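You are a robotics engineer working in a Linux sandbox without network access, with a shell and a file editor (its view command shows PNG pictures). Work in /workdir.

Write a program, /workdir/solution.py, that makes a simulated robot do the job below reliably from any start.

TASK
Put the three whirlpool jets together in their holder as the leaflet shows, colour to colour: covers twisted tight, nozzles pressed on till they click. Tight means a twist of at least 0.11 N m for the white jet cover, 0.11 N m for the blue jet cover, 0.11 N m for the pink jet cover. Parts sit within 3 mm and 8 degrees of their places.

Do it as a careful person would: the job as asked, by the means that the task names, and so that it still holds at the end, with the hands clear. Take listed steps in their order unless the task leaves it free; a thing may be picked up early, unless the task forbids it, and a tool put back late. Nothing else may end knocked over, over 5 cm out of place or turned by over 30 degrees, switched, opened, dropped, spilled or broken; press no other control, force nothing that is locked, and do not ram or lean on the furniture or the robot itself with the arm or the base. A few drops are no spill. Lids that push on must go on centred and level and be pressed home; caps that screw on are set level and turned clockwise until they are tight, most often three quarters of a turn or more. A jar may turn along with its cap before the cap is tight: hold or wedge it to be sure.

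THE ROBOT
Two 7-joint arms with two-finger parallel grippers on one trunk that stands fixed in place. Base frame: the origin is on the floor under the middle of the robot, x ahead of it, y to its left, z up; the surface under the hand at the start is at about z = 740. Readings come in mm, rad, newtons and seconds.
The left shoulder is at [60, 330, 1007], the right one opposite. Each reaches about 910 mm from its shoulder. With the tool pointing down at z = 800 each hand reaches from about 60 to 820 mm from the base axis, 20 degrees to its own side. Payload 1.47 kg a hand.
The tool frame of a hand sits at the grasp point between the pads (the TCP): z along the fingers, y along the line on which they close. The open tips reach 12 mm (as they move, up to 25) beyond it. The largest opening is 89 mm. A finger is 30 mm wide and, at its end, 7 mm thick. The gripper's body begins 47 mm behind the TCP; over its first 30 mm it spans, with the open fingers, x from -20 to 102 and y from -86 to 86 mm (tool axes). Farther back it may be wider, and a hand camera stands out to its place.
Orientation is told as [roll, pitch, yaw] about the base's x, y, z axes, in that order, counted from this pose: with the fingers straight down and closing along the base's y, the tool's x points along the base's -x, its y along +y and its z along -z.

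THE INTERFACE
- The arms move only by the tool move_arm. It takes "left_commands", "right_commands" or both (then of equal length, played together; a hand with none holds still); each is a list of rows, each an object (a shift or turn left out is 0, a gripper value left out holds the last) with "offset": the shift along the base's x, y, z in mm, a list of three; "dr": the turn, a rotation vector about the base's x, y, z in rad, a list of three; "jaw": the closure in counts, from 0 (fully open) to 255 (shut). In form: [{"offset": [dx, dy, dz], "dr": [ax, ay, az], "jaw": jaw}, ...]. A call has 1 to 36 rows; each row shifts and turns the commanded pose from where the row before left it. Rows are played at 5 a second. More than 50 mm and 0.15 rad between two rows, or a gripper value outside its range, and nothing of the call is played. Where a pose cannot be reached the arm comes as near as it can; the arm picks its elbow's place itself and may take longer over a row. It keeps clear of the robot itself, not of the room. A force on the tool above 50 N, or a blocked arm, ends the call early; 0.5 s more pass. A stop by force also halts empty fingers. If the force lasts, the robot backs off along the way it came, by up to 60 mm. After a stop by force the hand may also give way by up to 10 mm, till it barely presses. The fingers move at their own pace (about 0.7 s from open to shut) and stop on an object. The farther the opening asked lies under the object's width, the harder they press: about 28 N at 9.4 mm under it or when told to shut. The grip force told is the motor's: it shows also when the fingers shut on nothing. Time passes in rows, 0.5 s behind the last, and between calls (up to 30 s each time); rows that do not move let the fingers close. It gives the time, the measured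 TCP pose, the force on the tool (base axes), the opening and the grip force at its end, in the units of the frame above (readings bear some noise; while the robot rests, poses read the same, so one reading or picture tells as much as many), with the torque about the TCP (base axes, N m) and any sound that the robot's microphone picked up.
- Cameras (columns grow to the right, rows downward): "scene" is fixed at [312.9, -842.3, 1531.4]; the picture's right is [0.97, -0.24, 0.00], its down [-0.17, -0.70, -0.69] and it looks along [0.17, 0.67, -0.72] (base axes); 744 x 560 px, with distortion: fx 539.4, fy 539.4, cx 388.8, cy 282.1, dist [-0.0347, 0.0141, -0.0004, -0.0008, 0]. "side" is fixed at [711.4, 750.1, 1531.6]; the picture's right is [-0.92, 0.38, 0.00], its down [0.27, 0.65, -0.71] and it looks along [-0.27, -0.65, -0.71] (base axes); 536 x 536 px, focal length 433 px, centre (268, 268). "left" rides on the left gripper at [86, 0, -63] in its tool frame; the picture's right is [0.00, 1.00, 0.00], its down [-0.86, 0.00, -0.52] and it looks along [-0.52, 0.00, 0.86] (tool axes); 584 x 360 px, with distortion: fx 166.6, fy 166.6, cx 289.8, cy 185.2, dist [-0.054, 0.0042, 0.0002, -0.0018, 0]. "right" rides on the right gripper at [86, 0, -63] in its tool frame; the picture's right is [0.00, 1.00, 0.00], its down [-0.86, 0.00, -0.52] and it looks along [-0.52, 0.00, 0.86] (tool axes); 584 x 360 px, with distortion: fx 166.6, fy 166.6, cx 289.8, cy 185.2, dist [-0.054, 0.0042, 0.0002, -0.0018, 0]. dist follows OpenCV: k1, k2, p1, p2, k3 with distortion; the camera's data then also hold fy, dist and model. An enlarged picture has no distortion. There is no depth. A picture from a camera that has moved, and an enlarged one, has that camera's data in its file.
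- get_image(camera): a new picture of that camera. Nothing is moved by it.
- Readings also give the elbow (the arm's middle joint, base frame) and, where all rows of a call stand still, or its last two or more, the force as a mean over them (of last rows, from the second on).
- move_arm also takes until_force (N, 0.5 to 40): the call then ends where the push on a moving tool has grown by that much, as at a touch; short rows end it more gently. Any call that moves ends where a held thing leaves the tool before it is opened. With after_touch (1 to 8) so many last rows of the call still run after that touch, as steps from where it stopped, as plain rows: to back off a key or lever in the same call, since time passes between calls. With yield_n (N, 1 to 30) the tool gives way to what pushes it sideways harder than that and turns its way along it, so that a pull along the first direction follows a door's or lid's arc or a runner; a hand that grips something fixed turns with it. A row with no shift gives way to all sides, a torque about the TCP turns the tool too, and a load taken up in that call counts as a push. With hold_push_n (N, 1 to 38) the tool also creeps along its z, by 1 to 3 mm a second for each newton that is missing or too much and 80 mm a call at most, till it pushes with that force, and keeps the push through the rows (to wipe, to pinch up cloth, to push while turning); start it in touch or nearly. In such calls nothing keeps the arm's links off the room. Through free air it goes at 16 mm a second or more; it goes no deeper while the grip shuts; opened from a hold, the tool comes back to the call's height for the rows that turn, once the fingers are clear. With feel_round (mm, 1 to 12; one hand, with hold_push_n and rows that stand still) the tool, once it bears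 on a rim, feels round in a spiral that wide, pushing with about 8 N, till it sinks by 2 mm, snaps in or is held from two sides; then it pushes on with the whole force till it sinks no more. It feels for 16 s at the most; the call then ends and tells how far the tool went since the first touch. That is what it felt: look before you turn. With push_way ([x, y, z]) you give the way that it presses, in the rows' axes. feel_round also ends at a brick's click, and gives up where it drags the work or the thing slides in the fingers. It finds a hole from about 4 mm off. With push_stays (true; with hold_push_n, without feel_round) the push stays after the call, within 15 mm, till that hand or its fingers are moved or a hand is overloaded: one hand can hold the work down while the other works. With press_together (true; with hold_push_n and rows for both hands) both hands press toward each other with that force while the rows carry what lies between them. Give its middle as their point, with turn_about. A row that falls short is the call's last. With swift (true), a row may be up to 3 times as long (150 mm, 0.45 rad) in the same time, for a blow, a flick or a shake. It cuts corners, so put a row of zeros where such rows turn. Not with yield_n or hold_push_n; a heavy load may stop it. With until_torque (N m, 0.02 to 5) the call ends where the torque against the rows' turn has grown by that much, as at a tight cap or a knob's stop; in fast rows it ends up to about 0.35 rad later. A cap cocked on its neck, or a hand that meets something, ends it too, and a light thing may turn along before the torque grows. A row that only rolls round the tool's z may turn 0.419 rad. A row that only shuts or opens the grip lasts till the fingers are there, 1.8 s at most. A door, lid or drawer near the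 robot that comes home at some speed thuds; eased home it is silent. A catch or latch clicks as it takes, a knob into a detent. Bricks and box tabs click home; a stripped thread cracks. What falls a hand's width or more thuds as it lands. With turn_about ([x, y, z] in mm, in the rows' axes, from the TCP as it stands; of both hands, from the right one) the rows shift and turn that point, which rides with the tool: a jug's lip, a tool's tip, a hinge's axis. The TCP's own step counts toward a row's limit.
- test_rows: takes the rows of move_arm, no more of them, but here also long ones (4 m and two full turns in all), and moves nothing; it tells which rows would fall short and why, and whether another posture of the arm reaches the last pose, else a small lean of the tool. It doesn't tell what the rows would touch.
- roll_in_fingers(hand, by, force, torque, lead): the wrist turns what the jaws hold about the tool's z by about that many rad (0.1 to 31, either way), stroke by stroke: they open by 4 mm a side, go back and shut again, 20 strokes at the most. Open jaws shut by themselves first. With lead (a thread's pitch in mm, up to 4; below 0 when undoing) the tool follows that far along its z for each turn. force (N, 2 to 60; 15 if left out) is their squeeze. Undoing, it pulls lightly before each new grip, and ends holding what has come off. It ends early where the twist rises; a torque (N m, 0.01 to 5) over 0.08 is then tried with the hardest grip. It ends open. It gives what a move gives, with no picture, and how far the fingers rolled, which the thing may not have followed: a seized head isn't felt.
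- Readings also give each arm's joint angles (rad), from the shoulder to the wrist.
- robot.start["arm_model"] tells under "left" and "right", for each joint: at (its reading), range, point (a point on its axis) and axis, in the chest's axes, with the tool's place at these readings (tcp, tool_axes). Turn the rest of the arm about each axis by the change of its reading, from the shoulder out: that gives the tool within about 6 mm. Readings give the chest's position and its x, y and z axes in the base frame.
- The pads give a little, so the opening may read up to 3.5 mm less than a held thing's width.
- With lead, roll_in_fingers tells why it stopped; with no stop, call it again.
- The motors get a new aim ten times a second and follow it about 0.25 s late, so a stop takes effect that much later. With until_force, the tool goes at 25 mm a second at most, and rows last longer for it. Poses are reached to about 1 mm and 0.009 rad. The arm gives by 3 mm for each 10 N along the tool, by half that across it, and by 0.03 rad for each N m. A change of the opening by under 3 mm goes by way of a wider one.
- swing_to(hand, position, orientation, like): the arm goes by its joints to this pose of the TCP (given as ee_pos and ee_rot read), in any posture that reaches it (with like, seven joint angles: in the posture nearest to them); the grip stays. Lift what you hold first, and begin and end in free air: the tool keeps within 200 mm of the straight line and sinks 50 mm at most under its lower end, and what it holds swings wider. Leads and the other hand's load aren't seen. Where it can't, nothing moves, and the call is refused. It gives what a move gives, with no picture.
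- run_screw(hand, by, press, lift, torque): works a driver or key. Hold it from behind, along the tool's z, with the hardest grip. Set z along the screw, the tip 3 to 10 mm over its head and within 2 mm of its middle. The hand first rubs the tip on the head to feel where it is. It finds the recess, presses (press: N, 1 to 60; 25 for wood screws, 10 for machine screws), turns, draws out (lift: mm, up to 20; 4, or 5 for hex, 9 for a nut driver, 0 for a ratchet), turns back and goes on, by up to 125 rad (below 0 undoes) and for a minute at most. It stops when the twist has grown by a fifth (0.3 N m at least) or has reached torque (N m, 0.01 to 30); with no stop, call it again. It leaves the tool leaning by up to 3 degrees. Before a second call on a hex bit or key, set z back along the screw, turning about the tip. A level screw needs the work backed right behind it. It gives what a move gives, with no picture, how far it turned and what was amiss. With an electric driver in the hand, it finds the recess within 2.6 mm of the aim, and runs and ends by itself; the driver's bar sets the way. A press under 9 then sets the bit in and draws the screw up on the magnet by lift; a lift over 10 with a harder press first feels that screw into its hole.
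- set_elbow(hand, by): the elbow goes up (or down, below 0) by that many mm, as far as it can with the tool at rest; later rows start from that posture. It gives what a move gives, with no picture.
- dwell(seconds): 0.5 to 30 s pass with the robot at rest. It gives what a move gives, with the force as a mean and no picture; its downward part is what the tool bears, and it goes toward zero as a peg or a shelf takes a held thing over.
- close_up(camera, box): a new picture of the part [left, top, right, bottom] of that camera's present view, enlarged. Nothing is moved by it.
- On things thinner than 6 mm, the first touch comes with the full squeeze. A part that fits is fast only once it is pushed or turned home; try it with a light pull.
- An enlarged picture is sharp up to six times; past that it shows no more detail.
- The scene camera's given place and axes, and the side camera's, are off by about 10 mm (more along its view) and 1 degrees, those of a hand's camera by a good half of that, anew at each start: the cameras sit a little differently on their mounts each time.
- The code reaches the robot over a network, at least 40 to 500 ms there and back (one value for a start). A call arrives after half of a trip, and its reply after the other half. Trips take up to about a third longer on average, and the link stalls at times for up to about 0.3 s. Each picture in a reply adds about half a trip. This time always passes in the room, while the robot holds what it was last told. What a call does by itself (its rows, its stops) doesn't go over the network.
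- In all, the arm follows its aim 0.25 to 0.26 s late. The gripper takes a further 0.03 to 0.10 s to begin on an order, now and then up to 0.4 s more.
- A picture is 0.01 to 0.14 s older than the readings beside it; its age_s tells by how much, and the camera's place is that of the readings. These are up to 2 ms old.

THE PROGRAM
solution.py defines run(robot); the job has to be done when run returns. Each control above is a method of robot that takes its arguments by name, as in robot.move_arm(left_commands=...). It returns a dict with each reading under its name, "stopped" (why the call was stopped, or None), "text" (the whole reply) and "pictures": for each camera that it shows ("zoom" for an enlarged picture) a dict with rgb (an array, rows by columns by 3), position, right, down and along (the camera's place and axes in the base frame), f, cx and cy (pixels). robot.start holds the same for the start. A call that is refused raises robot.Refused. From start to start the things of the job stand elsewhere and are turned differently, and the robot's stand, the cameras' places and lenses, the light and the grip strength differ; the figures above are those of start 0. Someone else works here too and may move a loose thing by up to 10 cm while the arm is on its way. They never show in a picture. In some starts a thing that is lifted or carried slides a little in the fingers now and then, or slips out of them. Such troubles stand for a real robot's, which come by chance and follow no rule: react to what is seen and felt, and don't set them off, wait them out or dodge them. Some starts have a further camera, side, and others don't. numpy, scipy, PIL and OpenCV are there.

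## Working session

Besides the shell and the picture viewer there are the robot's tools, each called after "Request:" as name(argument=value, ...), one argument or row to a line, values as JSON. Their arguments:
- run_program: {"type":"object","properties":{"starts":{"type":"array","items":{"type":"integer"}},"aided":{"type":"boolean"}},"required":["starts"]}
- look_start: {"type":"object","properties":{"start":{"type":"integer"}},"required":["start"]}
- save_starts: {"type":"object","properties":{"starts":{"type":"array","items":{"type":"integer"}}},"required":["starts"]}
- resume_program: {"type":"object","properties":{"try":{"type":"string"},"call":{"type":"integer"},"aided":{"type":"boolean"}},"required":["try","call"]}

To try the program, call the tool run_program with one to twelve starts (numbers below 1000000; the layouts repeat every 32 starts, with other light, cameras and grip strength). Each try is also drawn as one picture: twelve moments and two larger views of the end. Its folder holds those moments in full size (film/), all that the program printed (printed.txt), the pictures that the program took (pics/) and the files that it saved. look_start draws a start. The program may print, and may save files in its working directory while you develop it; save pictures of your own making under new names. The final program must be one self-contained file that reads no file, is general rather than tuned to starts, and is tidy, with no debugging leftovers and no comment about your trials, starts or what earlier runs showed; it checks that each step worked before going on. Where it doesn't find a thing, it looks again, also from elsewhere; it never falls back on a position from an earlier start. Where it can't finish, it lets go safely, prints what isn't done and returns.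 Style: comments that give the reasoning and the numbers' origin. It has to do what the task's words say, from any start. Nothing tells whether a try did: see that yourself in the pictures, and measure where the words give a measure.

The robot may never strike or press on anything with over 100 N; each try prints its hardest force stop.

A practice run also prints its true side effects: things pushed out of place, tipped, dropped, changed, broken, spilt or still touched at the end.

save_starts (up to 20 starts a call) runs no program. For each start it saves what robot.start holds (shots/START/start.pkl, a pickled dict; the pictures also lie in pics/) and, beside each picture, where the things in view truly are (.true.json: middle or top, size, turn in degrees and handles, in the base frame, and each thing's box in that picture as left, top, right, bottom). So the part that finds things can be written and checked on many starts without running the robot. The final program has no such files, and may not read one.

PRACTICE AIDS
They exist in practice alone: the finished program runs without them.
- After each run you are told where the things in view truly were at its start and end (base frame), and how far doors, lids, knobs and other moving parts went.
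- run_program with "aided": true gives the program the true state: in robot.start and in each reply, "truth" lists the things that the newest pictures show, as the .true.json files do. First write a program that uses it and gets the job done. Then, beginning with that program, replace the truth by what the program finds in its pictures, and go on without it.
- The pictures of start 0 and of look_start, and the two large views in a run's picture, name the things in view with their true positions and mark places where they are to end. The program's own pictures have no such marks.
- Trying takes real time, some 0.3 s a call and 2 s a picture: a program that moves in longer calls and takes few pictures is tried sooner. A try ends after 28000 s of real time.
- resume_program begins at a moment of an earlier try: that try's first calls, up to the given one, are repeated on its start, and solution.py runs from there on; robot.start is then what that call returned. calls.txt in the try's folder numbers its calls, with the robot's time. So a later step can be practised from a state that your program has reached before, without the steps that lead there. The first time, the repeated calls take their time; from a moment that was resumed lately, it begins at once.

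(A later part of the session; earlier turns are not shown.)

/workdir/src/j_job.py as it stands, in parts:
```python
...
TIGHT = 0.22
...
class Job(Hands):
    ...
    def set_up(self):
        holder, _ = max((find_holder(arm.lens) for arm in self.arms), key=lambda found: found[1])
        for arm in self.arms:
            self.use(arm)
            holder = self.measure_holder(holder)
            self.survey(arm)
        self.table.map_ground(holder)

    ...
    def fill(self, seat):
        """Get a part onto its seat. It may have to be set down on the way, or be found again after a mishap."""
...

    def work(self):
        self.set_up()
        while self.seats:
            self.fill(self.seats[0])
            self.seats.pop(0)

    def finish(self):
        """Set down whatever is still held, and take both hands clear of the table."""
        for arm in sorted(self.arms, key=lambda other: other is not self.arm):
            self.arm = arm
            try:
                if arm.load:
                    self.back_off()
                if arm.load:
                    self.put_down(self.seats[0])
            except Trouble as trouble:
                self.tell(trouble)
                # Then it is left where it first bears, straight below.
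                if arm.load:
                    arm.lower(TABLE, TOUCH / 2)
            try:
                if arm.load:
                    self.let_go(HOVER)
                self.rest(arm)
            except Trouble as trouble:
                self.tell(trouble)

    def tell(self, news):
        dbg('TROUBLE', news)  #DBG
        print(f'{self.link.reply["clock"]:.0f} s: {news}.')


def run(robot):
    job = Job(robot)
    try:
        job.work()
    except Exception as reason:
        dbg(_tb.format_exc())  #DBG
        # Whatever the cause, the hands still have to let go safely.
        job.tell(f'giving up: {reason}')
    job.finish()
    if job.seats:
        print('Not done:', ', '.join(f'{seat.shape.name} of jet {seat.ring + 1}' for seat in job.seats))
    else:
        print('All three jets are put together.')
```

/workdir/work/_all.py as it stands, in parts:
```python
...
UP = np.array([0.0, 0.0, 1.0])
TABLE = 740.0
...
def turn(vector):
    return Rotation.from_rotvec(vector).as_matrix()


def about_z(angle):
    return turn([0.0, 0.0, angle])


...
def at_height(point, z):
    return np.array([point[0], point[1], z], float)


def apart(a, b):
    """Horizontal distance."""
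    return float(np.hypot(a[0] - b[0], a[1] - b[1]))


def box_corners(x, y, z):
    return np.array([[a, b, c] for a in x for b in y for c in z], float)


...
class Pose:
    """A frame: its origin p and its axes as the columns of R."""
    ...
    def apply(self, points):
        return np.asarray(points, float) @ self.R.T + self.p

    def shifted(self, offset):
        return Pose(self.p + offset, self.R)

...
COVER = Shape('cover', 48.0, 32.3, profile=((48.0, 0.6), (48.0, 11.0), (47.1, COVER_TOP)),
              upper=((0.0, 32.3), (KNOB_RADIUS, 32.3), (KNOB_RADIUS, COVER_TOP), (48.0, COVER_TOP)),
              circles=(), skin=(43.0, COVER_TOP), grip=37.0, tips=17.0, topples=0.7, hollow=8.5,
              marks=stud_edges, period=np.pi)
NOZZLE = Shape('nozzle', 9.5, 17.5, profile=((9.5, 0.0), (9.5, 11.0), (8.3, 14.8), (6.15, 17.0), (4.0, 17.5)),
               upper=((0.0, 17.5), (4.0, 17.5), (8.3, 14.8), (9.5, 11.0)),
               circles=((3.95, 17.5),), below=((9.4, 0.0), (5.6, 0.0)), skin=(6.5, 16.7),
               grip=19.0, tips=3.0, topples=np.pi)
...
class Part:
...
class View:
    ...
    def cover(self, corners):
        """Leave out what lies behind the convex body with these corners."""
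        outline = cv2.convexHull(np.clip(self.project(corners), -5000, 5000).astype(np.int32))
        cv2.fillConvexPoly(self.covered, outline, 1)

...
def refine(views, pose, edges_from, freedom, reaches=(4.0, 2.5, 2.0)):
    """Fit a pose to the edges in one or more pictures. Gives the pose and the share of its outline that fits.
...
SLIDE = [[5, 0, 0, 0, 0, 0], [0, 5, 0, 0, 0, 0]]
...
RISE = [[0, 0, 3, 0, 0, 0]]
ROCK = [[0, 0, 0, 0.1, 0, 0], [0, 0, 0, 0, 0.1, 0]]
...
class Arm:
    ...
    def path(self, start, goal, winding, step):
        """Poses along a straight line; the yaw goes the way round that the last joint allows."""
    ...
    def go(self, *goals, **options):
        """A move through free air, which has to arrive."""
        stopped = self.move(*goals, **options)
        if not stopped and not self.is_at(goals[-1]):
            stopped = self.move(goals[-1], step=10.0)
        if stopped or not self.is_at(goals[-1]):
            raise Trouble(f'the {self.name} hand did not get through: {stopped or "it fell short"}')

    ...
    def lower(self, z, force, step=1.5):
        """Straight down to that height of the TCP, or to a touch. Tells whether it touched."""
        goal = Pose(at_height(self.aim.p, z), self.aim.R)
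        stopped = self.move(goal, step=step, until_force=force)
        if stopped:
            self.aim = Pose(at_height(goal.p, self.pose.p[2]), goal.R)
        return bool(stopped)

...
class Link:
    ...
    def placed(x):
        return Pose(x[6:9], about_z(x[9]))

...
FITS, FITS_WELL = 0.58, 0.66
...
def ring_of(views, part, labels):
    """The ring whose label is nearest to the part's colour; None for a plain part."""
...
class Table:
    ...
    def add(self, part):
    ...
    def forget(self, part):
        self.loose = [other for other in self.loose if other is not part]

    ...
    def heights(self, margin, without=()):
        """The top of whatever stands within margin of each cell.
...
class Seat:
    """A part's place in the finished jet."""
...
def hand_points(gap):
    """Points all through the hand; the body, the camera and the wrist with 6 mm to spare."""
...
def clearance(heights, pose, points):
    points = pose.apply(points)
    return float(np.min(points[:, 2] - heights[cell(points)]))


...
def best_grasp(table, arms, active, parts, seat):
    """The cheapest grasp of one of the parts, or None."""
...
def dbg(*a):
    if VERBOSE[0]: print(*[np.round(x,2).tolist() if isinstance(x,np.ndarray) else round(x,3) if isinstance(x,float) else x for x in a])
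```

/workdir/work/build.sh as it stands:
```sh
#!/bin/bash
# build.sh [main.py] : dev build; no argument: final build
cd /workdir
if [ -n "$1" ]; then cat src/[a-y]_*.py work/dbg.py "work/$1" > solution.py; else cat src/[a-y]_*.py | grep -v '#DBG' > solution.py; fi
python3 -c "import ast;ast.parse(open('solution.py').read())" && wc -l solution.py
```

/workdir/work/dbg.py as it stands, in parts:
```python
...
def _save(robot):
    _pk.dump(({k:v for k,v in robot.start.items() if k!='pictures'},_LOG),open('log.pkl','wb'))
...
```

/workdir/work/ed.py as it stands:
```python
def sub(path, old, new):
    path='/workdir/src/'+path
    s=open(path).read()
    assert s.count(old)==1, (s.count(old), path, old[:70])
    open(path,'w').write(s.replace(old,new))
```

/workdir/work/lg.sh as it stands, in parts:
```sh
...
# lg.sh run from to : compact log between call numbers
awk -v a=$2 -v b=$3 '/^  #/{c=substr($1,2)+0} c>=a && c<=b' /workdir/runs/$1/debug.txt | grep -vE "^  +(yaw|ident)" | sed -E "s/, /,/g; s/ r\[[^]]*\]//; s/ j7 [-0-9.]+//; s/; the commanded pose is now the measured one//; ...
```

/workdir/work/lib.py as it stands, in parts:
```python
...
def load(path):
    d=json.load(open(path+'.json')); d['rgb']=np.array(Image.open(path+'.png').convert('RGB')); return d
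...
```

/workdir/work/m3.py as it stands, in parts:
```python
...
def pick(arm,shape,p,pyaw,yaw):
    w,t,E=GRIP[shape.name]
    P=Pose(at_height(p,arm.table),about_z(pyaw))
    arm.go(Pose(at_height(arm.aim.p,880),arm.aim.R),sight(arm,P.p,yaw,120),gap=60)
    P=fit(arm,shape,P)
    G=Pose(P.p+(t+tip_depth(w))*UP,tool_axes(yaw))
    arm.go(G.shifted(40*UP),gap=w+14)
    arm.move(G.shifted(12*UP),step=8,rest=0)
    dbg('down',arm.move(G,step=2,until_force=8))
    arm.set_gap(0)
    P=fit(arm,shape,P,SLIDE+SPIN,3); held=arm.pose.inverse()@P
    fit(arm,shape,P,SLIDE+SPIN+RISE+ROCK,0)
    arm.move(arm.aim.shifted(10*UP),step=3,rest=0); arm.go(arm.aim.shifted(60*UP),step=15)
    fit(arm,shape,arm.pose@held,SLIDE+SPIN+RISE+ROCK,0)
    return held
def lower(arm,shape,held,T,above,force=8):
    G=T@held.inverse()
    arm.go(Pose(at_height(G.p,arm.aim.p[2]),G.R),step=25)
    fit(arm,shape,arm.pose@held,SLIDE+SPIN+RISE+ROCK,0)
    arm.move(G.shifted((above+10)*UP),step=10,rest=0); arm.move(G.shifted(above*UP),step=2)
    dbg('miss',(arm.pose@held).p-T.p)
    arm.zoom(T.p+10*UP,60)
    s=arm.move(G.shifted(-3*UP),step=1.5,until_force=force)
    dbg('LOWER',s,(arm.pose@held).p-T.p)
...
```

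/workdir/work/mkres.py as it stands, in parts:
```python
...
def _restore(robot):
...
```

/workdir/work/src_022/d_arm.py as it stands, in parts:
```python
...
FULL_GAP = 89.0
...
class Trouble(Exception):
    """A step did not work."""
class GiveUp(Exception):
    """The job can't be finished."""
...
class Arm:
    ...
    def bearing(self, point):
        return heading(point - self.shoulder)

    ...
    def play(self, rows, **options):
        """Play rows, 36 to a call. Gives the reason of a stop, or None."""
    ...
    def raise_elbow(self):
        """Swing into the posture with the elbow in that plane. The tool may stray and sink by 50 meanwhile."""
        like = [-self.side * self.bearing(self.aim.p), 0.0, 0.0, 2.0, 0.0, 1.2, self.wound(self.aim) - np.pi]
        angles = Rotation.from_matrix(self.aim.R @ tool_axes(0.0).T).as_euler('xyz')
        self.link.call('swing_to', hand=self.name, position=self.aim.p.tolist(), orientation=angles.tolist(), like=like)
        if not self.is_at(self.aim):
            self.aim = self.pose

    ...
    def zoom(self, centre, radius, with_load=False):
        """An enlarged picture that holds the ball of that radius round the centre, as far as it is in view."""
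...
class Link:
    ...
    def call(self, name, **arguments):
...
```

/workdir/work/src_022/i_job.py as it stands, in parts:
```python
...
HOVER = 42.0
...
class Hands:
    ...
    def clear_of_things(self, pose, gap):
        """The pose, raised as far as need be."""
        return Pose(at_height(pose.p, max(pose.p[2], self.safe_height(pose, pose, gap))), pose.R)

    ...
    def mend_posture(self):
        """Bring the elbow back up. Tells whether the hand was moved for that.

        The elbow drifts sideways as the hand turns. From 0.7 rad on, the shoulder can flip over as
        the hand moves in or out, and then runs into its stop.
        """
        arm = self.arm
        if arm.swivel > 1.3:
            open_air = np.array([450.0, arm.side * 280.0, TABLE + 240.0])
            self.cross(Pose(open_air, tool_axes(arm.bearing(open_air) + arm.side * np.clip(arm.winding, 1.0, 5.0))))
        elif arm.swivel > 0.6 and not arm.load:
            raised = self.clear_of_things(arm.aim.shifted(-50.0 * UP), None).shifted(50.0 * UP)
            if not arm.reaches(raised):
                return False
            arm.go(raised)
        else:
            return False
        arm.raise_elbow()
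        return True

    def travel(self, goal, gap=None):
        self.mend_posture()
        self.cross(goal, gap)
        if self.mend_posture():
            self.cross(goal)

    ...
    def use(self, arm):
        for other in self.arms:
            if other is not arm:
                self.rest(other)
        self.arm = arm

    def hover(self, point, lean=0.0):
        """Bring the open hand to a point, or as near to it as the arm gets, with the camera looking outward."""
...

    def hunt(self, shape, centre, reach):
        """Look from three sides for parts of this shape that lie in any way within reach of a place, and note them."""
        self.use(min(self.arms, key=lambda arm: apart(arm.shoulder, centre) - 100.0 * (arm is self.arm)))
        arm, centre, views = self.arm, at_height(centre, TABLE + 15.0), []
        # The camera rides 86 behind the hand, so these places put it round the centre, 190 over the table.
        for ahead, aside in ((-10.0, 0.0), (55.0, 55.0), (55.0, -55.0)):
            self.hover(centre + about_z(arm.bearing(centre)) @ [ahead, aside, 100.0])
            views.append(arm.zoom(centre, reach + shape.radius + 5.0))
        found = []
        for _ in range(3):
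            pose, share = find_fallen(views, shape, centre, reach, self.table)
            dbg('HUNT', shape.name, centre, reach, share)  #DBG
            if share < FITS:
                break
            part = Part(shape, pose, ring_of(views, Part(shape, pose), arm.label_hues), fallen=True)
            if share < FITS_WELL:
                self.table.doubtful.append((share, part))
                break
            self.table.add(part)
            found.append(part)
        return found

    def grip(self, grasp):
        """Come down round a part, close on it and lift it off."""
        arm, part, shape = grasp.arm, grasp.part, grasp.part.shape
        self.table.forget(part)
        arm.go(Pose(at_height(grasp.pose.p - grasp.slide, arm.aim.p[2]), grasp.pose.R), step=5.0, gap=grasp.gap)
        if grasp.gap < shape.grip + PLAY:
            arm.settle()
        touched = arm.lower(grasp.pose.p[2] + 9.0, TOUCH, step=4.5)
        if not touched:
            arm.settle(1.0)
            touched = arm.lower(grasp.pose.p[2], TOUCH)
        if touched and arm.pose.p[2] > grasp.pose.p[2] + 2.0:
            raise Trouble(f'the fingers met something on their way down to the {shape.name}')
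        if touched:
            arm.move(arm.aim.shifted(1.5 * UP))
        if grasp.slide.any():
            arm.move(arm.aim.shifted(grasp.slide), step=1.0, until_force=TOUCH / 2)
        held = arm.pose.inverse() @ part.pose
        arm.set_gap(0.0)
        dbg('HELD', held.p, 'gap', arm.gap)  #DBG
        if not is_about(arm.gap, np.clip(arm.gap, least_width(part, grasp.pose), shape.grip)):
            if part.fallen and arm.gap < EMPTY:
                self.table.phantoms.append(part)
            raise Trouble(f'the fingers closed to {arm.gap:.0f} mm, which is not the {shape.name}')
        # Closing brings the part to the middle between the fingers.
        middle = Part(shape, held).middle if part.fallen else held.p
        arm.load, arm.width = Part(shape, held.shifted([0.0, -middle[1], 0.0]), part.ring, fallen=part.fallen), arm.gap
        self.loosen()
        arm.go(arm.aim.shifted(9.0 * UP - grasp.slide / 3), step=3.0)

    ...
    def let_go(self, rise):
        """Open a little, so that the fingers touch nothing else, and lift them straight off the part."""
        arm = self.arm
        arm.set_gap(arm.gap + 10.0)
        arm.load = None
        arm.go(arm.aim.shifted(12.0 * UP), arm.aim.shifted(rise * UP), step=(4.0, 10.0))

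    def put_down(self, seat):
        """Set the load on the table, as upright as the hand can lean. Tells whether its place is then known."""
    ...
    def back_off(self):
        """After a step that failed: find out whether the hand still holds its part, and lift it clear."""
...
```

View /workdir/work/a.png

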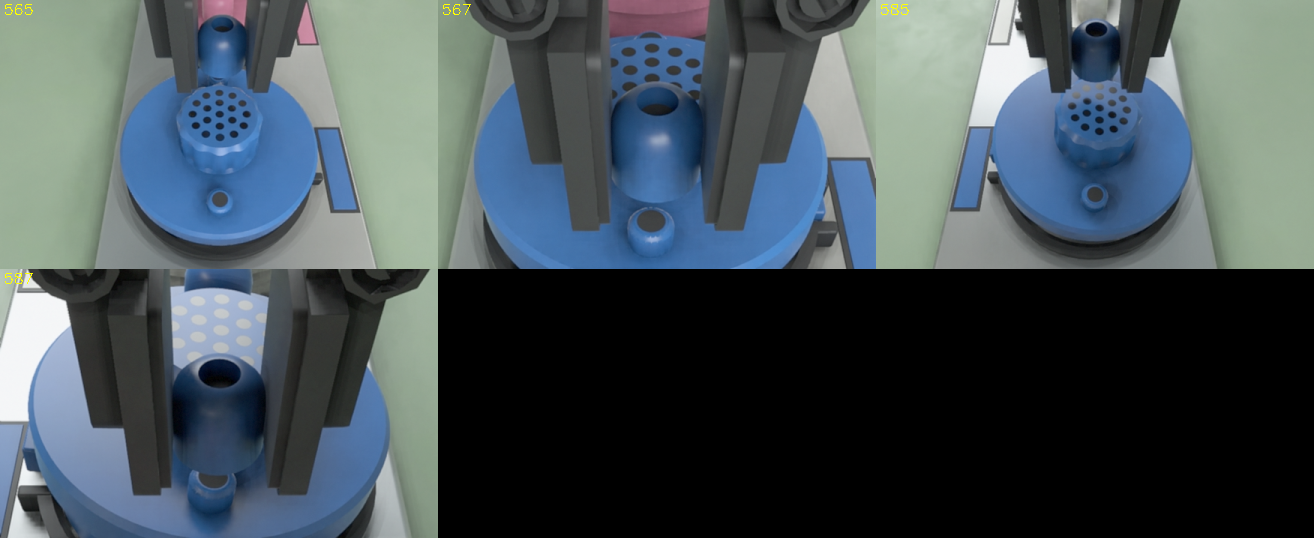

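```bash
cd /workdir/work; cat > t35.py <<'EOF'
# path of the tool during swing_to, by joint interpolation
import sys; sys.path.insert(0,'/workdir/work')
from lib import *
def fk(model,q):
    T=Pose(np.zeros(3))
    for at,p,a,x in zip(model['at'],model['point'],model['axis'],q):
        R=turn(np.array(a)*(x-at)); T=T@Pose(np.array(p)-R@p,R)
    return T@Pose(np.array(model['tcp']),np.array(model['tool_axes']).T)
for run in sys.argv[1:]:
    s,log=pickle.load(open('/workdir/runs/'+run+'/log.pkl','rb')); prev=s
    for i,(n,a,r,_) in enumerate(log):
        if n=='swing_to':
            h=a['hand']; m=s['arm_model'][h]; q0,q1=np.array(prev[h+'_joint angles']),np.array(r[h+'_joint angles'])
            P=np.array([fk(m,q0+t*(q1-q0)).p for t in np.linspace(0,1,21)]); D=P-np.linspace(P[0],P[-1],21)
            print(run,i+1,h,np.round(prev[h+'_ee_pos']),'swivel',q0[2],'stray',D[np.argmax(np.linalg.norm(D,axis=1))].round(0),'sink',D[:,2].min().round(0),r['stopped'],r.get('heard'))
        if 'left_ee_pos' in r: prev=r
EOF
python3 t35.py 022_start70; python3 - <<'EOF'
import pickle
s,log=pickle.load(open('/workdir/runs/022_start70/log.pkl','rb'))
for i in (570,571,572,573,575,576,589):
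    r=log[i-1][2]; print(i,[l for l in r['text'].split('\n') if l.startswith(('left_ee','left_contact','left_mom','heard','stopped','left_mean')) or not l.startswith(('left','right','chest'))])
EOF
```

```text
022_start70 3 right [ 340. -429.  960.] swivel -0.628 stray [-2. -0.  6.] sink 0.0 None None
022_start70 17 left [540. 189. 946.] swivel -0.724 stray [-1.  0. -5.] sink -5.0 None None
022_start70 127 left [550. -76. 850.] swivel 0.759 stray [-12.   2. -22.] sink -22.0 None None
022_start70 143 left [541. 470. 944.] swivel -0.639 stray [-1. -0. -5.] sink -5.0 None None
022_start70 415 right [ 427. -432.  824.] swivel -1.141 stray [ 2. -2.  6.] sink 0.0 None None
022_start70 450 right [ 338. -429.  959.] swivel -0.686 stray [-2. -0.  8.] sink 0.0 None None
022_start70 575 left [550.  90. 855.] swivel -1.166 stray [-18.  25. -53.] sink -53.0 None None
570 ['clock: 1140.2', 'left_ee_pos: [550.6, 89.6, 808.3]', 'left_ee_rot: [0.002, -0.002, -1.572]', 'left_contact_force: [-1.3, -0.5, 1.8]', 'left_moment: [0.02, 0.04, -0.04]', 'heard: snap', "stopped in row 14 (left hand): the force on the tool changed by as much as was asked; the commanded pose now lies on the row's line, as far along as the tool got"]
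571 ['clock: 1141.4', 'left_ee_pos: [550.7, 90.0, 808.2]', 'left_ee_rot: [0.002, -0.002, -1.572]', 'left_contact_force: [0.5, 0.6, 0.8]', 'left_mean force: [-0.08, -0.36, -0.21]', 'left_moment: [0.0, -0.01, -0.01]']
572 ['clock: 1143.4', 'left_ee_pos: [550.5, 90.4, 840.1]', 'left_ee_rot: [0.002, -0.002, -1.572]', 'left_contact_force: [0.5, 0.2, 0.5]', 'left_moment: [-0.02, -0.01, 0.01]']
573 ['clock: 1145.0', 'left_ee_pos: [550.2, 89.5, 855.5]', 'left_ee_rot: [0.002, -0.002, -1.572]', 'left_contact_force: [-0.6, -0.6, -0.9]', 'left_moment: [0.01, 0.02, 0.01]']
575 ['clock: 1148.7', 'left_ee_pos: [550.5, 89.7, 855.2]', 'left_ee_rot: [0.002, -0.002, -1.569]', 'left_contact_force: [0.1, 0.7, -0.6]', 'left_moment: [0.0, -0.02, 0.01]']
576 ['clock: 1150.8', 'left_ee_pos: [692.0, 193.1, 808.5]', 'left_ee_rot: [0.002, 0.002, -1.834]', 'left_contact_force: [-0.4, 0.2, -0.5]', 'left_moment: [0.0, -0.01, -0.01]']
589 ['clock: 1178.5', 'left_ee_pos: [551.7, 9.7, 809.7]', 'left_ee_rot: [0.003, -0.002, 1.578]', 'left_contact_force: [-0.2, 0.9, 1.8]', 'left_moment: [0.03, 0.03, 0.0]', 'heard: snap', "stopped in row 15 (left hand): the force on the tool changed by as much as was asked; the commanded pose now lies on the row's line, as far along as the tool got"]
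```

```bash
cd /workdir/work; cat > t36.py <<'EOF'
import sys; sys.path.insert(0,'/workdir/work')
from lib import *
def fk(model,q):
    T=Pose(np.zeros(3))
    for at,p,a,x in zip(model['at'],model['point'],model['axis'],q):
        R=turn(np.array(a)*(x-at)); T=T@Pose(np.array(p)-R@p,R)
    return T@Pose(np.array(model['tcp']),np.array(model['tool_axes']).T)
O=[]
tips=box_corners((-15,15),(-52,52),(12,))
for run in sorted(os.listdir('/workdir/runs')):
    if run[:3]<'016' or not os.path.exists('/workdir/runs/'+run+'/log.pkl'): continue
    s,log=pickle.load(open('/workdir/runs/'+run+'/log.pkl','rb')); prev=s
    for i,(n,a,r,_) in enumerate(log):
        if n=='swing_to':
            h=a['hand']; m=s['arm_model'][h]; q0,q1=np.array(prev[h+'_joint angles']),np.array(r[h+'_joint angles'])
            P=[fk(m,q0+t*(q1-q0)) for t in np.linspace(0,1,21)]; Q=np.array([p.apply(tips) for p in P]); D=Q-np.linspace(Q[0],Q[-1],21)
            O.append((abs(q0[2]),-D[...,2].min(),np.hypot(D[...,0],D[...,1]).max(),*prev[h+'_ee_pos'],run,i+1,r['stopped'],P[0].R[2,2]))
        if 'left_ee_pos' in r: prev=r
print(len(O))
for a,b in ((0,.7),(.7,.85),(.85,1),(1,1.15),(1.15,1.3),(1.3,4)):
    o=np.array([x[:3] for x in O if a<=x[0]<b])
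    if len(o): print(a,b,len(o),'sink',np.percentile(o[:,1],[50,90,100]).round(),'stray',np.percentile(o[:,2],[50,90,100]).round())
for x in sorted(O,key=lambda x:-x[1])[:12]: print(np.round(x[:6],2),x[6:])
EOF
python3 t36.py
```

```text
386
0 0.7 159 sink [ 0. 17. 62.] stray [ 2.  9. 26.]
0.7 0.85 132 sink [ 0. 22. 30.] stray [ 3. 11. 85.]
0.85 1 50 sink [-0. 31. 49.] stray [ 5. 20. 31.]
1 1.15 17 sink [  0.  60. 112.] stray [ 6. 30. 52.]
1.15 1.3 12 sink [48. 60. 78.] stray [26. 35. 36.]
1.3 4 16 sink [147. 180. 184.] stray [ 53.  79. 290.]
[   2.03  183.85   79.22  447.8  -278.8   980.4 ] ('016_start47', 50, None, np.float64(-0.9999956005055319))
[  2.02 182.05  78.18 450.6  279.5  978.4 ] ('016_start42', 19, None, np.float64(-0.9999969604416131))
[   2.02  177.5    72.68  451.5  -279.    980.2 ] ('017_start47', 57, None, np.float64(-0.999998233058734))
[  2.03 177.3   71.7  450.5  279.2  981.  ] ('016_start34', 18, None, np.float64(-0.999990411048403))
[  2.05 170.63  64.24 449.1  280.4  980.2 ] ('018_start37', 16, None, np.float64(-0.9999957046392405))
[  2.06 166.94  60.85 448.9  280.   978.7 ] ('022_start69', 16, None, np.float64(-0.999993982903228))
[   2.08  158.65   53.67  449.7  -280.2   979.5 ] ('016_start34', 2, None, np.float64(-0.9999989206266217))
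[   2.08  157.44   52.75  450.   -279.9   978.  ] ('020_start77', 778, None, np.float64(-0.9999950246608377))
[  2.16 137.47  41.43 448.9  281.   978.7 ] ('022_start68', 15, None, np.float64(-0.9999971176486391))
[  2.17 136.73  40.4  449.9  281.5  979.3 ] ('017_start38', 13, None, np.float64(-0.9999909825877255))
[   2.13  136.19   41.68  450.3  -281.7   978.2 ] ('018_start40', 690, None, np.float64(-0.9999992058093936))
[  2.17 135.69  40.13 449.2  281.3  979.7 ] ('016_start38', 13, None, np.float64(-0.999996807034624))
```

```bash
cd /workdir; for s in 67 71 74; do echo == $s; grep -E "^(=====|RING|LOAD|FREE|SLID|SUNK|TROUBLE|HELD)" runs/022_start$s/debug.txt | grep -B12 -A1 "housing has shifted" | cut -c1-110; done; echo; grep -h "^SEE cover" runs/0{16,17,18,20,21,22}_*/debug.txt | awk '{print $3}' | sort -n | head -20 | tr '\n' ' '
```

```text
== 67
RING 0.995 [-0.32, 0.35, 0.0] -0.005
LOAD housing 0.552 [0.53, 0.76, -0.0] [0.0, -0.0, 0.01]
FREE housing 0.97 [-0.38, 0.4, 2.33] [0.0, 0.0, 0.0]
SLID 2.294 0.005
SUNK [0.47, -0.97, 4.67] None
LOAD housing 0.5 [-0.48, -0.4, 0.0] [-0.0, -0.0, -0.04]
FREE housing 0.97 [1.64, -0.44, -0.01] [0.0, 0.1, -0.02]
SLID 2.325 0.102
SUNK [0.02, -0.33, 4.47] None
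LOAD housing 0.449 [-0.58, 0.32, 0.1] [-0.0, 0.0, -0.04]
FREE housing 0.949 [2.21, 0.28, -0.23] [-0.0, 0.1, -0.02]
SLID 2.413 0.204
TROUBLE the housing has shifted in the fingers
HELD [1.13, -0.09, 39.16] gap 5.9
== 71
HELD [-0.18, 0.33, 39.27] gap 5.5
RING 0.957 [0.05, -0.52, 0.0] 0.004
LOAD housing 0.954 [0.94, -0.95, 0.0] [0.0, 0.0, 0.0]
SLID 0.271 0.003
SUNK [0.44, 0.19, 0.5] None
===== housing 0 0 104
HELD [12.43, 0.06, 39.39] gap 5.9
HELD [-0.48, -0.47, 39.41] gap 5.3
RING 0.981 [0.04, -0.09, 0.0] -0.0
LOAD housing 0.358 [3.1, 1.6, -0.01] [-0.0, 0.0, -0.06]
FREE housing 0.971 [-0.4, -0.44, 7.18] [-0.0, 0.0, -0.0]
SLID 7.599 0.003
TROUBLE the housing has shifted in the fingers
HELD [0.24, 0.27, 39.22] gap 5.6
== 74
HELD [-0.67, 0.45, 38.81] gap 6.1
RING 0.816 [-0.87, 0.41, 0.0] -0.007
LOAD housing 0.951 [0.34, -0.29, -0.0] [-0.0, 0.0, -0.0]
SLID -0.186 0.004
SUNK [0.74, -0.2, 0.3] None
===== housing 0 0 117
HELD [-0.26, 0.1, 38.71] gap 5.3
HELD [1.05, 0.39, 39.22] gap 5.7
RING 0.95 [0.06, 0.37, 0.0] -0.002
LOAD housing 0.463 [2.88, -2.72, -0.01] [0.0, -0.0, 0.04]
FREE housing 0.978 [-0.11, -0.87, 4.04] [-0.0, -0.01, 0.01]
SLID 4.256 0.004
TROUBLE the housing has shifted in the fingers
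HELD [0.44, -0.72, 39.42] gap 5.5

0.144 0.356 0.367 0.589 0.7 0.733 0.767 0.781 0.789 0.811 0.838 0.844 0.849 0.855 0.855 0.856 0.856 0.865 0.867 0.867 
```

```bash
cd /workdir; grep -n "touched before" -B22 -A14 runs/022_start69/debug.txt | grep -vE "^[0-9]+-  +(yaw|ident)" | cut -d- -f2- | sed -E "s/, /,/g; s/ j7 [-0-9.]+//" | cut -c1-190
```

```text
  #340 t600 l n4  p[601.5,46.9,840.8] r[-0.003,0.0,2.096] F[1.0,-0.1,0.1] M-0.02 gap 88.9/0 
  #341 pic close_up
SEE impeller 0.857 moved [-0.1,0.02,0.0] yaw 0.0 ring 1 None
===== cover 2 0 341
GRASP right cover [785.07,-334.25,739.34] yaw/tip -0.318 [-0.06,-0.19,0.0] wound 0.31 stretch 607.687 cost 14.386 gap 51.0 False
  #342 t604 l n14  p[340.1,430.9,959.5] r[-0.001,0.007,0.801] F[-0.75,0.07,0.2] M0.0 gap 88.9/0 
  #343 t608 r n15  p[788.8,-336.1,809.9] r[0.007,-0.202,-0.323] F[0.59,-0.3,0.05] M-0.02 gap 88.7/0 
  #344 pic close_up
SEE cover 0.989 moved [-0.61,0.17,0.0] yaw 0.176 ring 2 2
  #345 t610 r n2  p[788.2,-335.6,809.9] r[0.007,-0.202,-0.323] F[-0.7,0.4,1.1] M0.03 gap 50.9/0 
  #346 t612 r n5 {'until_force': 8.0} p[787.2,-335.3,792.7] r[0.007,-0.202,-0.323] F[-0.3,-0.1,-0.5] M0.01 gap 50.9/0 
  #347 t613 r n3  p[788.2,-335.0,792.4] r[-0.002,-0.199,-0.312] F[0.0,0.6,-0.4] M-0.01 gap 50.9/0 
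  #348 t615 r n7 {'until_force': 8.0} p[788.1,-335.3,784.0] r[-0.002,-0.199,-0.312] F[0.0,-0.2,-1.2] M-0.01 gap 50.9/0 
  #349 t617 r n1  p[788.1,-335.3,784.2] r[-0.003,-0.199,-0.312] F[0.3,-0.06,0.05] M0.02 gap 36.7/28 
HELD [12.59,0.13,43.02] gap 36.7
  #350 t619 r n4  p[788.6,-336.2,793.0] r[-0.002,-0.199,-0.312] F[0.7,0.3,0.0] M0.01 gap 36.7/28 
REST [420.01,96.03,739.44] lean/tilt/fall 0.2 0.002 0.0
  #351 t621 r n6  p[788.7,-335.4,846.8] r[-0.003,-0.199,-0.312] F[-0.8,-0.4,-0.7] M0.03 gap 36.7/28 
  #352 t627 r n28  p[423.6,96.9,799.6] r[0.0,-0.203,0.071] F[0.4,0.8,0.0] M0.02 gap 36.7/27 
  #353 t629 r n13 {'until_force': 4.0} p[425.1,96.8,791.1] r[0.0,-0.203,0.071] F[0.1,0.5,-0.9] M-0.01 gap 36.7/28 stopped in row 8 (right hand): the force on the tool changed by as much as w
SET [421.45,96.54,746.42] 6.991
564:TROUBLE the cover touched before it was down on the table
  #354 t630 r n1  p[425.1,96.8,791.1] r[0.0,-0.203,0.071] F[0.14,-0.19,0.21] M-0.02 gap 36.7/28 
  #355 t633 r n9  p[425.5,97.0,835.1] r[0.0,-0.203,0.071] F[0.0,0.4,-0.6] M0.01 gap 36.7/28 
REST [324.02,176.03,739.44] lean/tilt/fall 0.2 0.002 0.0
  #356 t636 r n8  p[328.3,176.6,809.6] r[-0.005,-0.205,-0.198] F[0.4,-0.1,-0.6] M0.0 gap 36.7/28 
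  #357 t640 r n21 {'until_force': 4.0} p[328.7,176.1,791.3] r[0.0,-0.204,-0.197] F[-0.1,0.1,0.2] M0.01 gap 36.7/28 stopped in row 15 (right hand): the force on the tool changed by as much as
SET [325.16,176.81,746.62] 7.191
  #358 t641 r n1  p[328.7,176.1,791.2] r[0.0,-0.204,-0.197] F[0.21,-0.25,0.13] M0.02 gap 47.2/0 
  #359 t643 r n6  p[328.6,175.6,816.4] r[0.0,-0.204,-0.197] F[0.2,0.5,-0.1] M-0.02 gap 47.2/0 
FOUND cover 2 [325.16,176.81,739.34] 123.568 0.0 True
GRASP left cover [325.16,176.81,739.34] yaw/tip 1.371 [0.0,-0.0,0.0] wound 1.895 stretch 231.158 cost 2.362 gap 51.0 False
  #360 t644 r n2  p[329.3,175.8,823.6] r[0.0,-0.204,-0.197] F[0.6,-0.5,0.4] M-0.03 gap 47.2/0 
  #361 t648 r n18  p[338.2,-428.9,960.2] r[0.002,-0.002,-0.796] F[-0.11,-0.51,-0.35] M0.0 gap 88.1/0 
  #362 t650 r n2  p[338.2,-428.9,960.3] r[0.002,-0.004,-0.796] F[-0.21,0.03,-0.01] M0.02 gap 88.1/0 
  #363 t651 r n0 {'hand': 'right','position': [340.0,-430.0,960.0],'orientation': [0.0,0.0,-0.8],'like': [-0.3430239404207034,0.0,0.0,2.0,0.0,1.2,-2.6846165940104965]} p[340.0,-429.7,959.6] 
```

```bash
cd /workdir/work; cat mkres.py; ls m*.py; head -c 1500 ../runs/022_start70/calls.txt | head -3 | cut -c1-150; tail -4 ../runs/022_start70/calls.txt | cut -c1-150
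```

```text
# mkres.py run call main.py : dev build that resumes from a checkpoint
import sys,pickle,base64,zlib,glob,subprocess
run,call,main=sys.argv[1:4]; d='/workdir/runs/'+run+'/'
cps=sorted(int(f.split('cp_')[1][:-4]) for f in glob.glob(d+'cp_*.pkl'))
cp=pickle.load(open(d+'cp_%s.pkl'%call,'rb')); s,log=pickle.load(open(d+'log.pkl','rb'))
cp['model']=s['arm_model']; cp['start']={k:v for k,v in s.items() if k!='truth'}
import json,numpy as np
cp['pics']={h:json.load(open(d+'pics/000_%s.json'%h)) for h in('left','right')}
cp['last']={k:v for k,v in [l[2] for l in log[:int(call)] if 'left_ee_pos' in l[2]][-1].items() if k!='truth'}
open('/workdir/work/_res.py','w').write('''
import base64,zlib
_CP=_pk.loads(zlib.decompress(base64.b64decode(%r)))
def _restore(robot):
    cp=_CP; st=dict(cp['start']); st['pictures']={h:dict(p,rgb=np.zeros((360,584,3),np.uint8)) for h,p in cp['pics'].items()}
    class Rb:
        start=st
        def __getattr__(s,k): return getattr(robot,k)
    job=Job(Rb()); job.link.reply=cp['last']
    for a,c in zip(job.arms,cp['arms']): a.mount,a.holder,a.table_hue,a.label_hues,a.aim=c[0],Pose(c[1],c[2]),c[3],c[4],Pose(c[5],c[6])
    T=job.table; T.bare=np.unpackbits(cp['bare'])[:T.bare.size].reshape(T.bare.shape).astype(bool); T.map_ground(job.arms[1].holder)
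    mk=lambda n,p,R,ring:Part([s for s in SHAPES if s.name==n][0],Pose(p,R),ring)
    T.loose=[mk(*x) for x in cp['loose']]; T.placed=[mk(*x) for x in cp['placed']]
    job.seats=job.seats[cp['done']:]; job.arm=[a for a in job.arms if a.name==cp['arm']][0]
    return job,Rb()
'''%base64.b64encode(zlib.compress(pickle.dumps(cp)))+open('/workdir/work/'+main).read())
subprocess.run(['bash','/workdir/work/build.sh','_res.py'])
m1.py
m10.py
m2.py
m3.py
m4.py
m5.py
m6.py
m7.py
m8.py
m9.py
meas.py
meas2.py
meas3.py
meas4.py
mkres.py
mont.py
1 3.7 s move_arm
2 4.9 s move_arm
3 6.4 s swing_to
590 1179.7 s move_arm
591 1181.6 s move_arm
592 1183.2 s move_arm
593 1186.9 s move_arm
```

```bash
cd /workdir/work; python3 - <<'EOF'
from ed import sub
sub('i_job.py','''            raised = self.clear_of_things(arm.aim.shifted(-50.0 * UP), None).shifted(50.0 * UP)
''','''            # In the swing the tool may sink by 50 and stray as far, and as it tips a finger dips by 15 more.
            z = 65.0 - clearance(self.table.heights(50.0), Pose(at_height(arm.aim.p, 0.0), arm.aim.R),
                                 hand_points(FULL_GAP))
            raised = Pose(at_height(arm.aim.p, max(arm.aim.p[2], z)), arm.aim.R)
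''')
sub('d_arm.py','''"""Swing into the posture with the elbow in that plane. The tool may stray and sink by 50 meanwhile."""''','''"""Swing into the posture with the elbow in that plane. The tool strays meanwhile, so it needs free air."""''')
sub('i_job.py','''    def hunt(self, shape, centre, reach):
        """Look from three sides for parts of this shape that lie in any way within reach of a place, and note them."""
        self.use(min(self.arms, key=lambda arm: apart(arm.shoulder, centre) - 100.0 * (arm is self.arm)))
        arm, centre, views = self.arm, at_height(centre, TABLE + 15.0), []
        # The camera rides 86 behind the hand, so these places put it round the centre, 190 over the table.
        for ahead, aside in ((-10.0, 0.0), (55.0, 55.0), (55.0, -55.0)):
            self.hover(centre + about_z(arm.bearing(centre)) @ [ahead, aside, 100.0])
            views.append(arm.zoom(centre, reach + shape.radius + 5.0))
        found = []
''','''    def look_round(self, centre, radius):
        """Enlarged pictures of a place from three sides."""
        self.use(min(self.arms, key=lambda arm: apart(arm.shoulder, centre) - 100.0 * (arm is self.arm)))
        views = []
        # The camera rides 86 behind the hand, so these places put it round the centre, 165 higher.
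        for ahead, aside in ((-10.0, 0.0), (55.0, 55.0), (55.0, -55.0)):
            self.hover(centre + about_z(self.arm.bearing(centre)) @ [ahead, aside, 100.0])
            views.append(self.arm.zoom(centre, radius))
        return views

    def hunt(self, shape, centre, reach):
        """Look for parts of this shape that lie in any way within reach of a place, and note them."""
        centre, found = at_height(centre, TABLE + 15.0), []
        views = self.look_round(centre, reach + shape.radius + 5.0)
''')
sub('i_job.py','ring_of(views, Part(shape, pose), arm.label_hues), fallen=True)','ring_of(views, Part(shape, pose), self.arm.label_hues), fallen=True)')
sub('i_job.py','''    def grip(self, grasp):
        """Come down round a part, close on it and lift it off."""
        arm, part, shape = grasp.arm, grasp.part, grasp.part.shape
        self.table.forget(part)
''','''    def close_on(self, grasp):
        """Come down round a part and close on it. Gives its pose in the tool's frame just before."""
        arm, part, shape = grasp.arm, grasp.part, grasp.part.shape
''')
sub('i_job.py','''        # Closing brings the part to the middle between the fingers.
''','''        return held

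    def grip(self, grasp):
        """Take hold of a loose part and lift it off."""
        arm, part, shape = grasp.arm, grasp.part, grasp.part.shape
        self.table.forget(part)
        held = self.close_on(grasp)
        # Closing brings the part to the middle between the fingers.
''')
sub('j_job.py','''    def work(self):
        self.set_up()
        while self.seats:
            self.fill(self.seats[0])
            self.seats.pop(0)
''','''    def stands_flat(self, cover):
        """Measure a finished jet by its cover. With its lug on an ear of the slot, it stands 3.5 too high."""
        views = self.look_round(cover.pose.p, COVER.radius + 12.0)
        place = Seat(COVER, cover.ring).pose(self.arm.holder)
        pose, share = refine(views, place, COVER.round_edges, SLIDE + RISE + ROCK, (12.0, 8.0, 5.0, 3.0, 2.0))
        dbg('FLAT', cover.ring, share, pose.p - place.p, pose.tilt)  #DBG
        if share < FITS:
            raise Trouble(f'jet {cover.ring + 1} is not seen in its ring')
        cover.pose = Pose(pose.p, place.R)
        return pose.p[2] - place.p[2] < 2.0

    def reseat(self, cover):
        """Turn a jet to and fro by its knob under a light push, so that its lug drops into the slot."""
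        grasp = best_grasp(self.table, self.arms, self.arm, [cover], Seat(COVER, cover.ring))
        if grasp is None:
            raise Trouble(f'no hand can take jet {cover.ring + 1}')
        arm = grasp.arm
        self.use(arm)
        self.travel(self.clear_of_things(grasp.pose, grasp.gap), grasp.gap)
        self.close_on(grasp)
        options = dict(hold_push_n=3.0, turn_about=((cover.pose.p - arm.pose.p) * [1, 1, 0]).tolist())
        # Backward too weakly to undo the cover, and forward till it is sure to be tight.
        arm.play([{'dr': [0, 0, 0.008]}] * 18, until_torque=TIGHT / 2, **options)
        arm.play([{'dr': [0, 0, -0.01]}] * 36, until_torque=TIGHT, **options)
        arm.aim = arm.pose
        self.let_go(HOVER)

    def inspect(self, cover):
        for _ in range(4):
            try:
                if self.stands_flat(cover):
                    return
                self.tell(f'jet {cover.ring + 1} is not down in its ring')
                self.reseat(cover)
            except Trouble as trouble:
                self.tell(trouble)
                self.back_off()
        raise GiveUp(f'jet {cover.ring + 1} does not stand flat in its ring')

    def work(self):
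        self.set_up()
        while self.seats:
            self.fill(self.seats[0])
            self.seats.pop(0)
        for part in self.table.placed:
            if part.shape is COVER:
                self.inspect(part)
''')
sub('j_job.py','''                if arm.load:
                    self.back_off()
                if arm.load:
                    self.put_down(self.seats[0])
''','''                if arm.gap < FULL_GAP - 5.0:
                    self.back_off()
                if arm.load:
                    self.put_down(self.seats[0])
''')
s=open('/workdir/src/j_job.py').read()
a=s.index('def run(robot):')
s=s[:a]+'''def run(robot):
    job = Job(robot)
    outcome = 'All three jets are put together.'
    try:
        job.work()
    except Exception as reason:
        dbg(_tb.format_exc())  #DBG
        # Whatever the cause, the hands still have to let go safely.
        missing = ', '.join(f'{seat.shape.name} of jet {seat.ring + 1}' for seat in job.seats)
        outcome = f'Not done: {reason}. Not in place: {missing or "no other part"}.'
    job.finish()
    print(outcome)
'''
open('/workdir/src/j_job.py','w').write(s)
EOF
cat > m11.py <<'EOF'
# resume after the last nozzle: inspection only
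def run(robot):
    job,rb=_restore(robot)
    job.link.call('dwell',seconds=.5)
    for a in job.arms: a.aim=a.pose
    s=job.seats[0]; job.table.placed.append(Part(NOZZLE,s.pose(job.arm.holder),s.ring)); job.table.loose=[]; job.seats=[]
    try:
        for part in job.table.placed:
            if part.shape is COVER: job.inspect(part)
        job.finish()
    finally: _save(rb)
EOF
python3 mkres.py 022_start70 573 m11.py
```

```text
2221 solution.py
```

Request:
resume_program(
  try="022_start70",
  call=593,
)

```text
start 70: the program crashed; ended at 1224 s after 33 calls; force stops 0; side effects: none; picture: runs/023_start70/film.png
truly, at the start (base frame, mm): white jet housing middle [460.0, 505.0, 756.0], turned 156.0 degrees; ceramic bush middle [366.0, 60.0, 744.0], turned -34.0 degrees; impeller middle [541.0, 308.0, 752.0], turned 114.0 degrees; blue jet housing middle [341.0, 347.0, 756.0], turned -34.0 degrees; ceramic bush middle [665.0, -26.0, 744.0], turned -115.0 degrees; impeller middle [353.0, 129.0, 752.0], turned -56.0 degrees; pink jet housing middle [697.0, 433.0, 756.0], turned 31.0 degrees; ceramic bush middle [762.0, 58.0, 744.0], turned -110.0 degrees; impeller middle [655.0, 296.0, 752.0], turned -170.0 degrees; white jet cover middle [714.0, -302.0, 756.0], turned -70.0 degrees; white nozzle middle [634.0, -195.0, 749.0], turned -52.0 degrees; white nozzle middle [579.0, -248.0, 749.0], turned -41.0 degrees; blue jet cover middle [427.0, -432.0, 756.0], turned 73.0 degrees; blue nozzle middle [691.0, 189.0, 749.0], turned -5.0 degrees; blue nozzle middle [430.0, -57.0, 749.0], turned 148.0 degrees; pink jet cover middle [432.0, -186.0, 756.0], turned -109.0 degrees
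truly, at the end (base frame, mm): white jet housing middle [546.0, 175.0, 764.0], turned -90.0 degrees; ceramic bush middle [551.0, 175.0, 756.0], turned -149.0 degrees; impeller middle [551.0, 175.0, 772.0], turned -58.0 degrees; blue jet housing middle [546.0, 50.0, 764.0], turned -90.0 degrees; ceramic bush middle [551.0, -74.0, 756.0], turned -118.0 degrees; impeller middle [550.0, -74.0, 772.0], turned -58.0 degrees; pink jet housing middle [546.0, -74.0, 764.0], turned -90.0 degrees; ceramic bush middle [551.0, 50.0, 756.0], turned 148.0 degrees; impeller middle [551.0, 50.0, 772.0], turned 150.0 degrees; white jet cover middle [481.0, 178.0, 775.0], turned 114.0 degrees; white nozzle middle [557.0, 205.0, 776.0], turned -133.0 degrees; white nozzle middle [548.0, 146.0, 778.0], turned 25.0 degrees; blue jet cover middle [551.0, 50.0, 784.0], turned 91.0 degrees; blue nozzle middle [551.0, 16.0, 789.0], turned -169.0 degrees; blue nozzle middle [546.0, 84.0, 792.0], turned 38.0 degrees; pink jet cover middle [550.0, -74.0, 784.0], turned 90.0 degrees
1188 s: jet 3 is not seen in its ring.
1198 s: jet 3 is not seen in its ring.
1209 s: jet 3 is not seen in its ring.
1219 s: jet 3 is not seen in its ring.
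Traceback (most recent call last):
  File "solution.py", line 2219, in run
    if part.shape is COVER: job.inspect(part)
                            ~~~~~~~~~~~^^^^^^
  File "solution.py", line 2122, in inspect
    raise GiveUp(f'jet {cover.ring + 1} does not stand flat in its ring')
<run_path>.GiveUp: jet 3 does not stand flat in its ring
```

```bash
cd /workdir/work; cat > m12.py <<'EOF'
# misseats jets before the final inspection
_inspect=Job.inspect; _DONE=set()
def _knock(self,cover):
    if cover.ring not in _DONE:
        _DONE.add(cover.ring); ang={2:-.06,0:.06,1:-.13}[cover.ring]
        dbg('BEFORE',self.stands_flat(cover))
        g=best_grasp(self.table,self.arms,self.arm,[cover],Seat(COVER,cover.ring)); arm=g.arm; self.use(arm)
        self.travel(self.clear_of_things(g.pose,g.gap),g.gap); self.close_on(g); z=arm.pose.p[2]
        arm.go(arm.aim.shifted(7.2*UP),step=1.5); arm.go(Pose(arm.aim.p,about_z(ang)@arm.aim.R)); arm.lower(z-2,3.)
        print('test misseat',cover.ring,round(arm.pose.p[2]-z,1)); self.let_go(HOVER)
    return _inspect(self,cover)
Job.inspect=_knock
_run=run
def run(robot):
    try: _run(robot)
    finally: _save(robot)
EOF
bash build.sh m12.py
```

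```text
2211 solution.py
```

Request:
run_program(
  starts=[78,79],
)

```text
start 78: the program ran to its end; ended at 1263 s after 682 calls; force stops 0; side effects: none; picture: runs/024_start78/film.png
truly, at the start (base frame, mm): white jet housing middle [564.0, 462.0, 756.0], turned 79.0 degrees; ceramic bush middle [724.0, -92.0, 744.0], turned -86.0 degrees; impeller middle [690.0, 211.0, 752.0], turned 177.0 degrees; blue jet housing middle [483.0, 250.0, 756.0], turned 59.0 degrees; ceramic bush middle [771.0, -147.0, 744.0], turned -67.0 degrees; impeller middle [707.0, 130.0, 752.0], turned 152.0 degrees; pink jet housing middle [647.0, 321.0, 756.0], turned -54.0 degrees; ceramic bush middle [391.0, 14.0, 744.0], turned 103.0 degrees; impeller middle [770.0, 251.0, 752.0], turned -157.0 degrees; white jet cover middle [800.0, -373.0, 756.0], turned 130.0 degrees; white nozzle middle [702.0, -139.0, 749.0], turned 4.0 degrees; white nozzle middle [708.0, -249.0, 749.0], turned -177.0 degrees; blue jet cover middle [501.0, -511.0, 756.0], turned 89.0 degrees; blue nozzle middle [466.0, 37.0, 749.0], turned -14.0 degrees; blue nozzle middle [435.0, -69.0, 749.0], turned -22.0 degrees; pink jet cover middle [434.0, -288.0, 756.0], turned -93.0 degrees
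truly, at the end (base frame, mm): white jet housing middle [596.0, 74.0, 764.0], turned -91.0 degrees; ceramic bush middle [599.0, -176.0, 756.0], turned -86.0 degrees; impeller middle [600.0, 74.0, 772.0], turned 156.0 degrees; blue jet housing middle [596.0, -51.0, 764.0], turned -92.0 degrees; ceramic bush middle [600.0, -51.0, 756.0], turned -91.0 degrees; impeller middle [599.0, -176.0, 772.0], turned 113.0 degrees; pink jet housing middle [595.0, -176.0, 764.0], turned -90.0 degrees; ceramic bush middle [600.0, 74.0, 756.0], turned 119.0 degrees; impeller middle [600.0, -51.0, 772.0], turned -99.0 degrees; white jet cover middle [600.0, 74.0, 784.0], turned -92.0 degrees; white nozzle middle [599.0, 40.0, 789.0], turned 107.0 degrees; white nozzle middle [601.0, 108.0, 789.0], turned 108.0 degrees; blue jet cover middle [600.0, -51.0, 784.0], turned 89.0 degrees; blue nozzle middle [601.0, -17.0, 789.0], turned 120.0 degrees; blue nozzle middle [599.0, -85.0, 789.0], turned -173.0 degrees; pink jet cover middle [599.0, -176.0, 784.0], turned 89.0 degrees
670 s: the cover is not seen where it was.
test misseat 2 7.2
1130 s: jet 3 is not down in its ring.
test misseat 0 5.2
test misseat 1 5.9
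1230 s: jet 2 is not down in its ring.
All three jets are put together.

start 79: the program ran to its end; ended at 1146 s after 687 calls; force stops 0; side effects: none; picture: runs/024_start79/film.png
truly, at the start (base frame, mm): white jet housing middle [407.0, 547.0, 756.0], turned -146.0 degrees; ceramic bush middle [724.0, 2.0, 744.0], turned -101.0 degrees; impeller middle [761.0, 301.0, 752.0], turned 154.0 degrees; blue jet housing middle [432.0, 371.0, 756.0], turned -90.0 degrees; ceramic bush middle [652.0, -113.0, 744.0], turned 114.0 degrees; impeller middle [740.0, 91.0, 752.0], turned 80.0 degrees; pink jet housing middle [571.0, 491.0, 756.0], turned -66.0 degrees; ceramic bush middle [643.0, 154.0, 744.0], turned 28.0 degrees; impeller middle [726.0, 387.0, 752.0], turned 147.0 degrees; white jet cover middle [692.0, -238.0, 756.0], turned 91.0 degrees; white nozzle middle [664.0, -64.0, 749.0], turned 161.0 degrees; white nozzle middle [615.0, -199.0, 749.0], turned -179.0 degrees; blue jet cover middle [608.0, -377.0, 756.0], turned 107.0 degrees; blue nozzle middle [650.0, 279.0, 749.0], turned 128.0 degrees; blue nozzle middle [678.0, 47.0, 749.0], turned 69.0 degrees; pink jet cover middle [505.0, -175.0, 756.0], turned 83.0 degrees
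truly, at the end (base frame, mm): white jet housing middle [545.0, 225.0, 764.0], turned -91.0 degrees; ceramic bush middle [550.0, 99.0, 756.0], turned -18.0 degrees; impeller middle [550.0, -25.0, 772.0], turned 154.0 degrees; blue jet housing middle [546.0, 99.0, 764.0], turned -90.0 degrees; ceramic bush middle [550.0, -25.0, 756.0], turned 132.0 degrees; impeller middle [550.0, 99.0, 772.0], turned 100.0 degrees; pink jet housing middle [545.0, -25.0, 764.0], turned -89.0 degrees; ceramic bush middle [550.0, 225.0, 756.0], turned 44.0 degrees; impeller middle [550.0, 225.0, 772.0], turned 123.0 degrees; white jet cover middle [550.0, 225.0, 784.0], turned 88.0 degrees; white nozzle middle [551.0, 259.0, 789.0], turned 102.0 degrees; white nozzle middle [549.0, 190.0, 789.0], turned -75.0 degrees; blue jet cover middle [550.0, 99.0, 784.0], turned 89.0 degrees; blue nozzle middle [551.0, 133.0, 789.0], turned 16.0 degrees; blue nozzle middle [550.0, 65.0, 789.0], turned -81.0 degrees; pink jet cover middle [550.0, -25.0, 784.0], turned -87.0 degrees
189 s: the housing has shifted in the fingers.
242 s: the housing has shifted in the fingers.
979 s: the nozzle is not seen where it was.
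test misseat 2 1.4
test misseat 0 0.2
1114 s: jet 1 is not seen in its ring.
1122 s: jet 1 is not seen in its ring.
1130 s: jet 1 is not seen in its ring.
1139 s: jet 1 is not seen in its ring.
Not done: jet 1 does not stand flat in its ring. Not in place: no other part.
```

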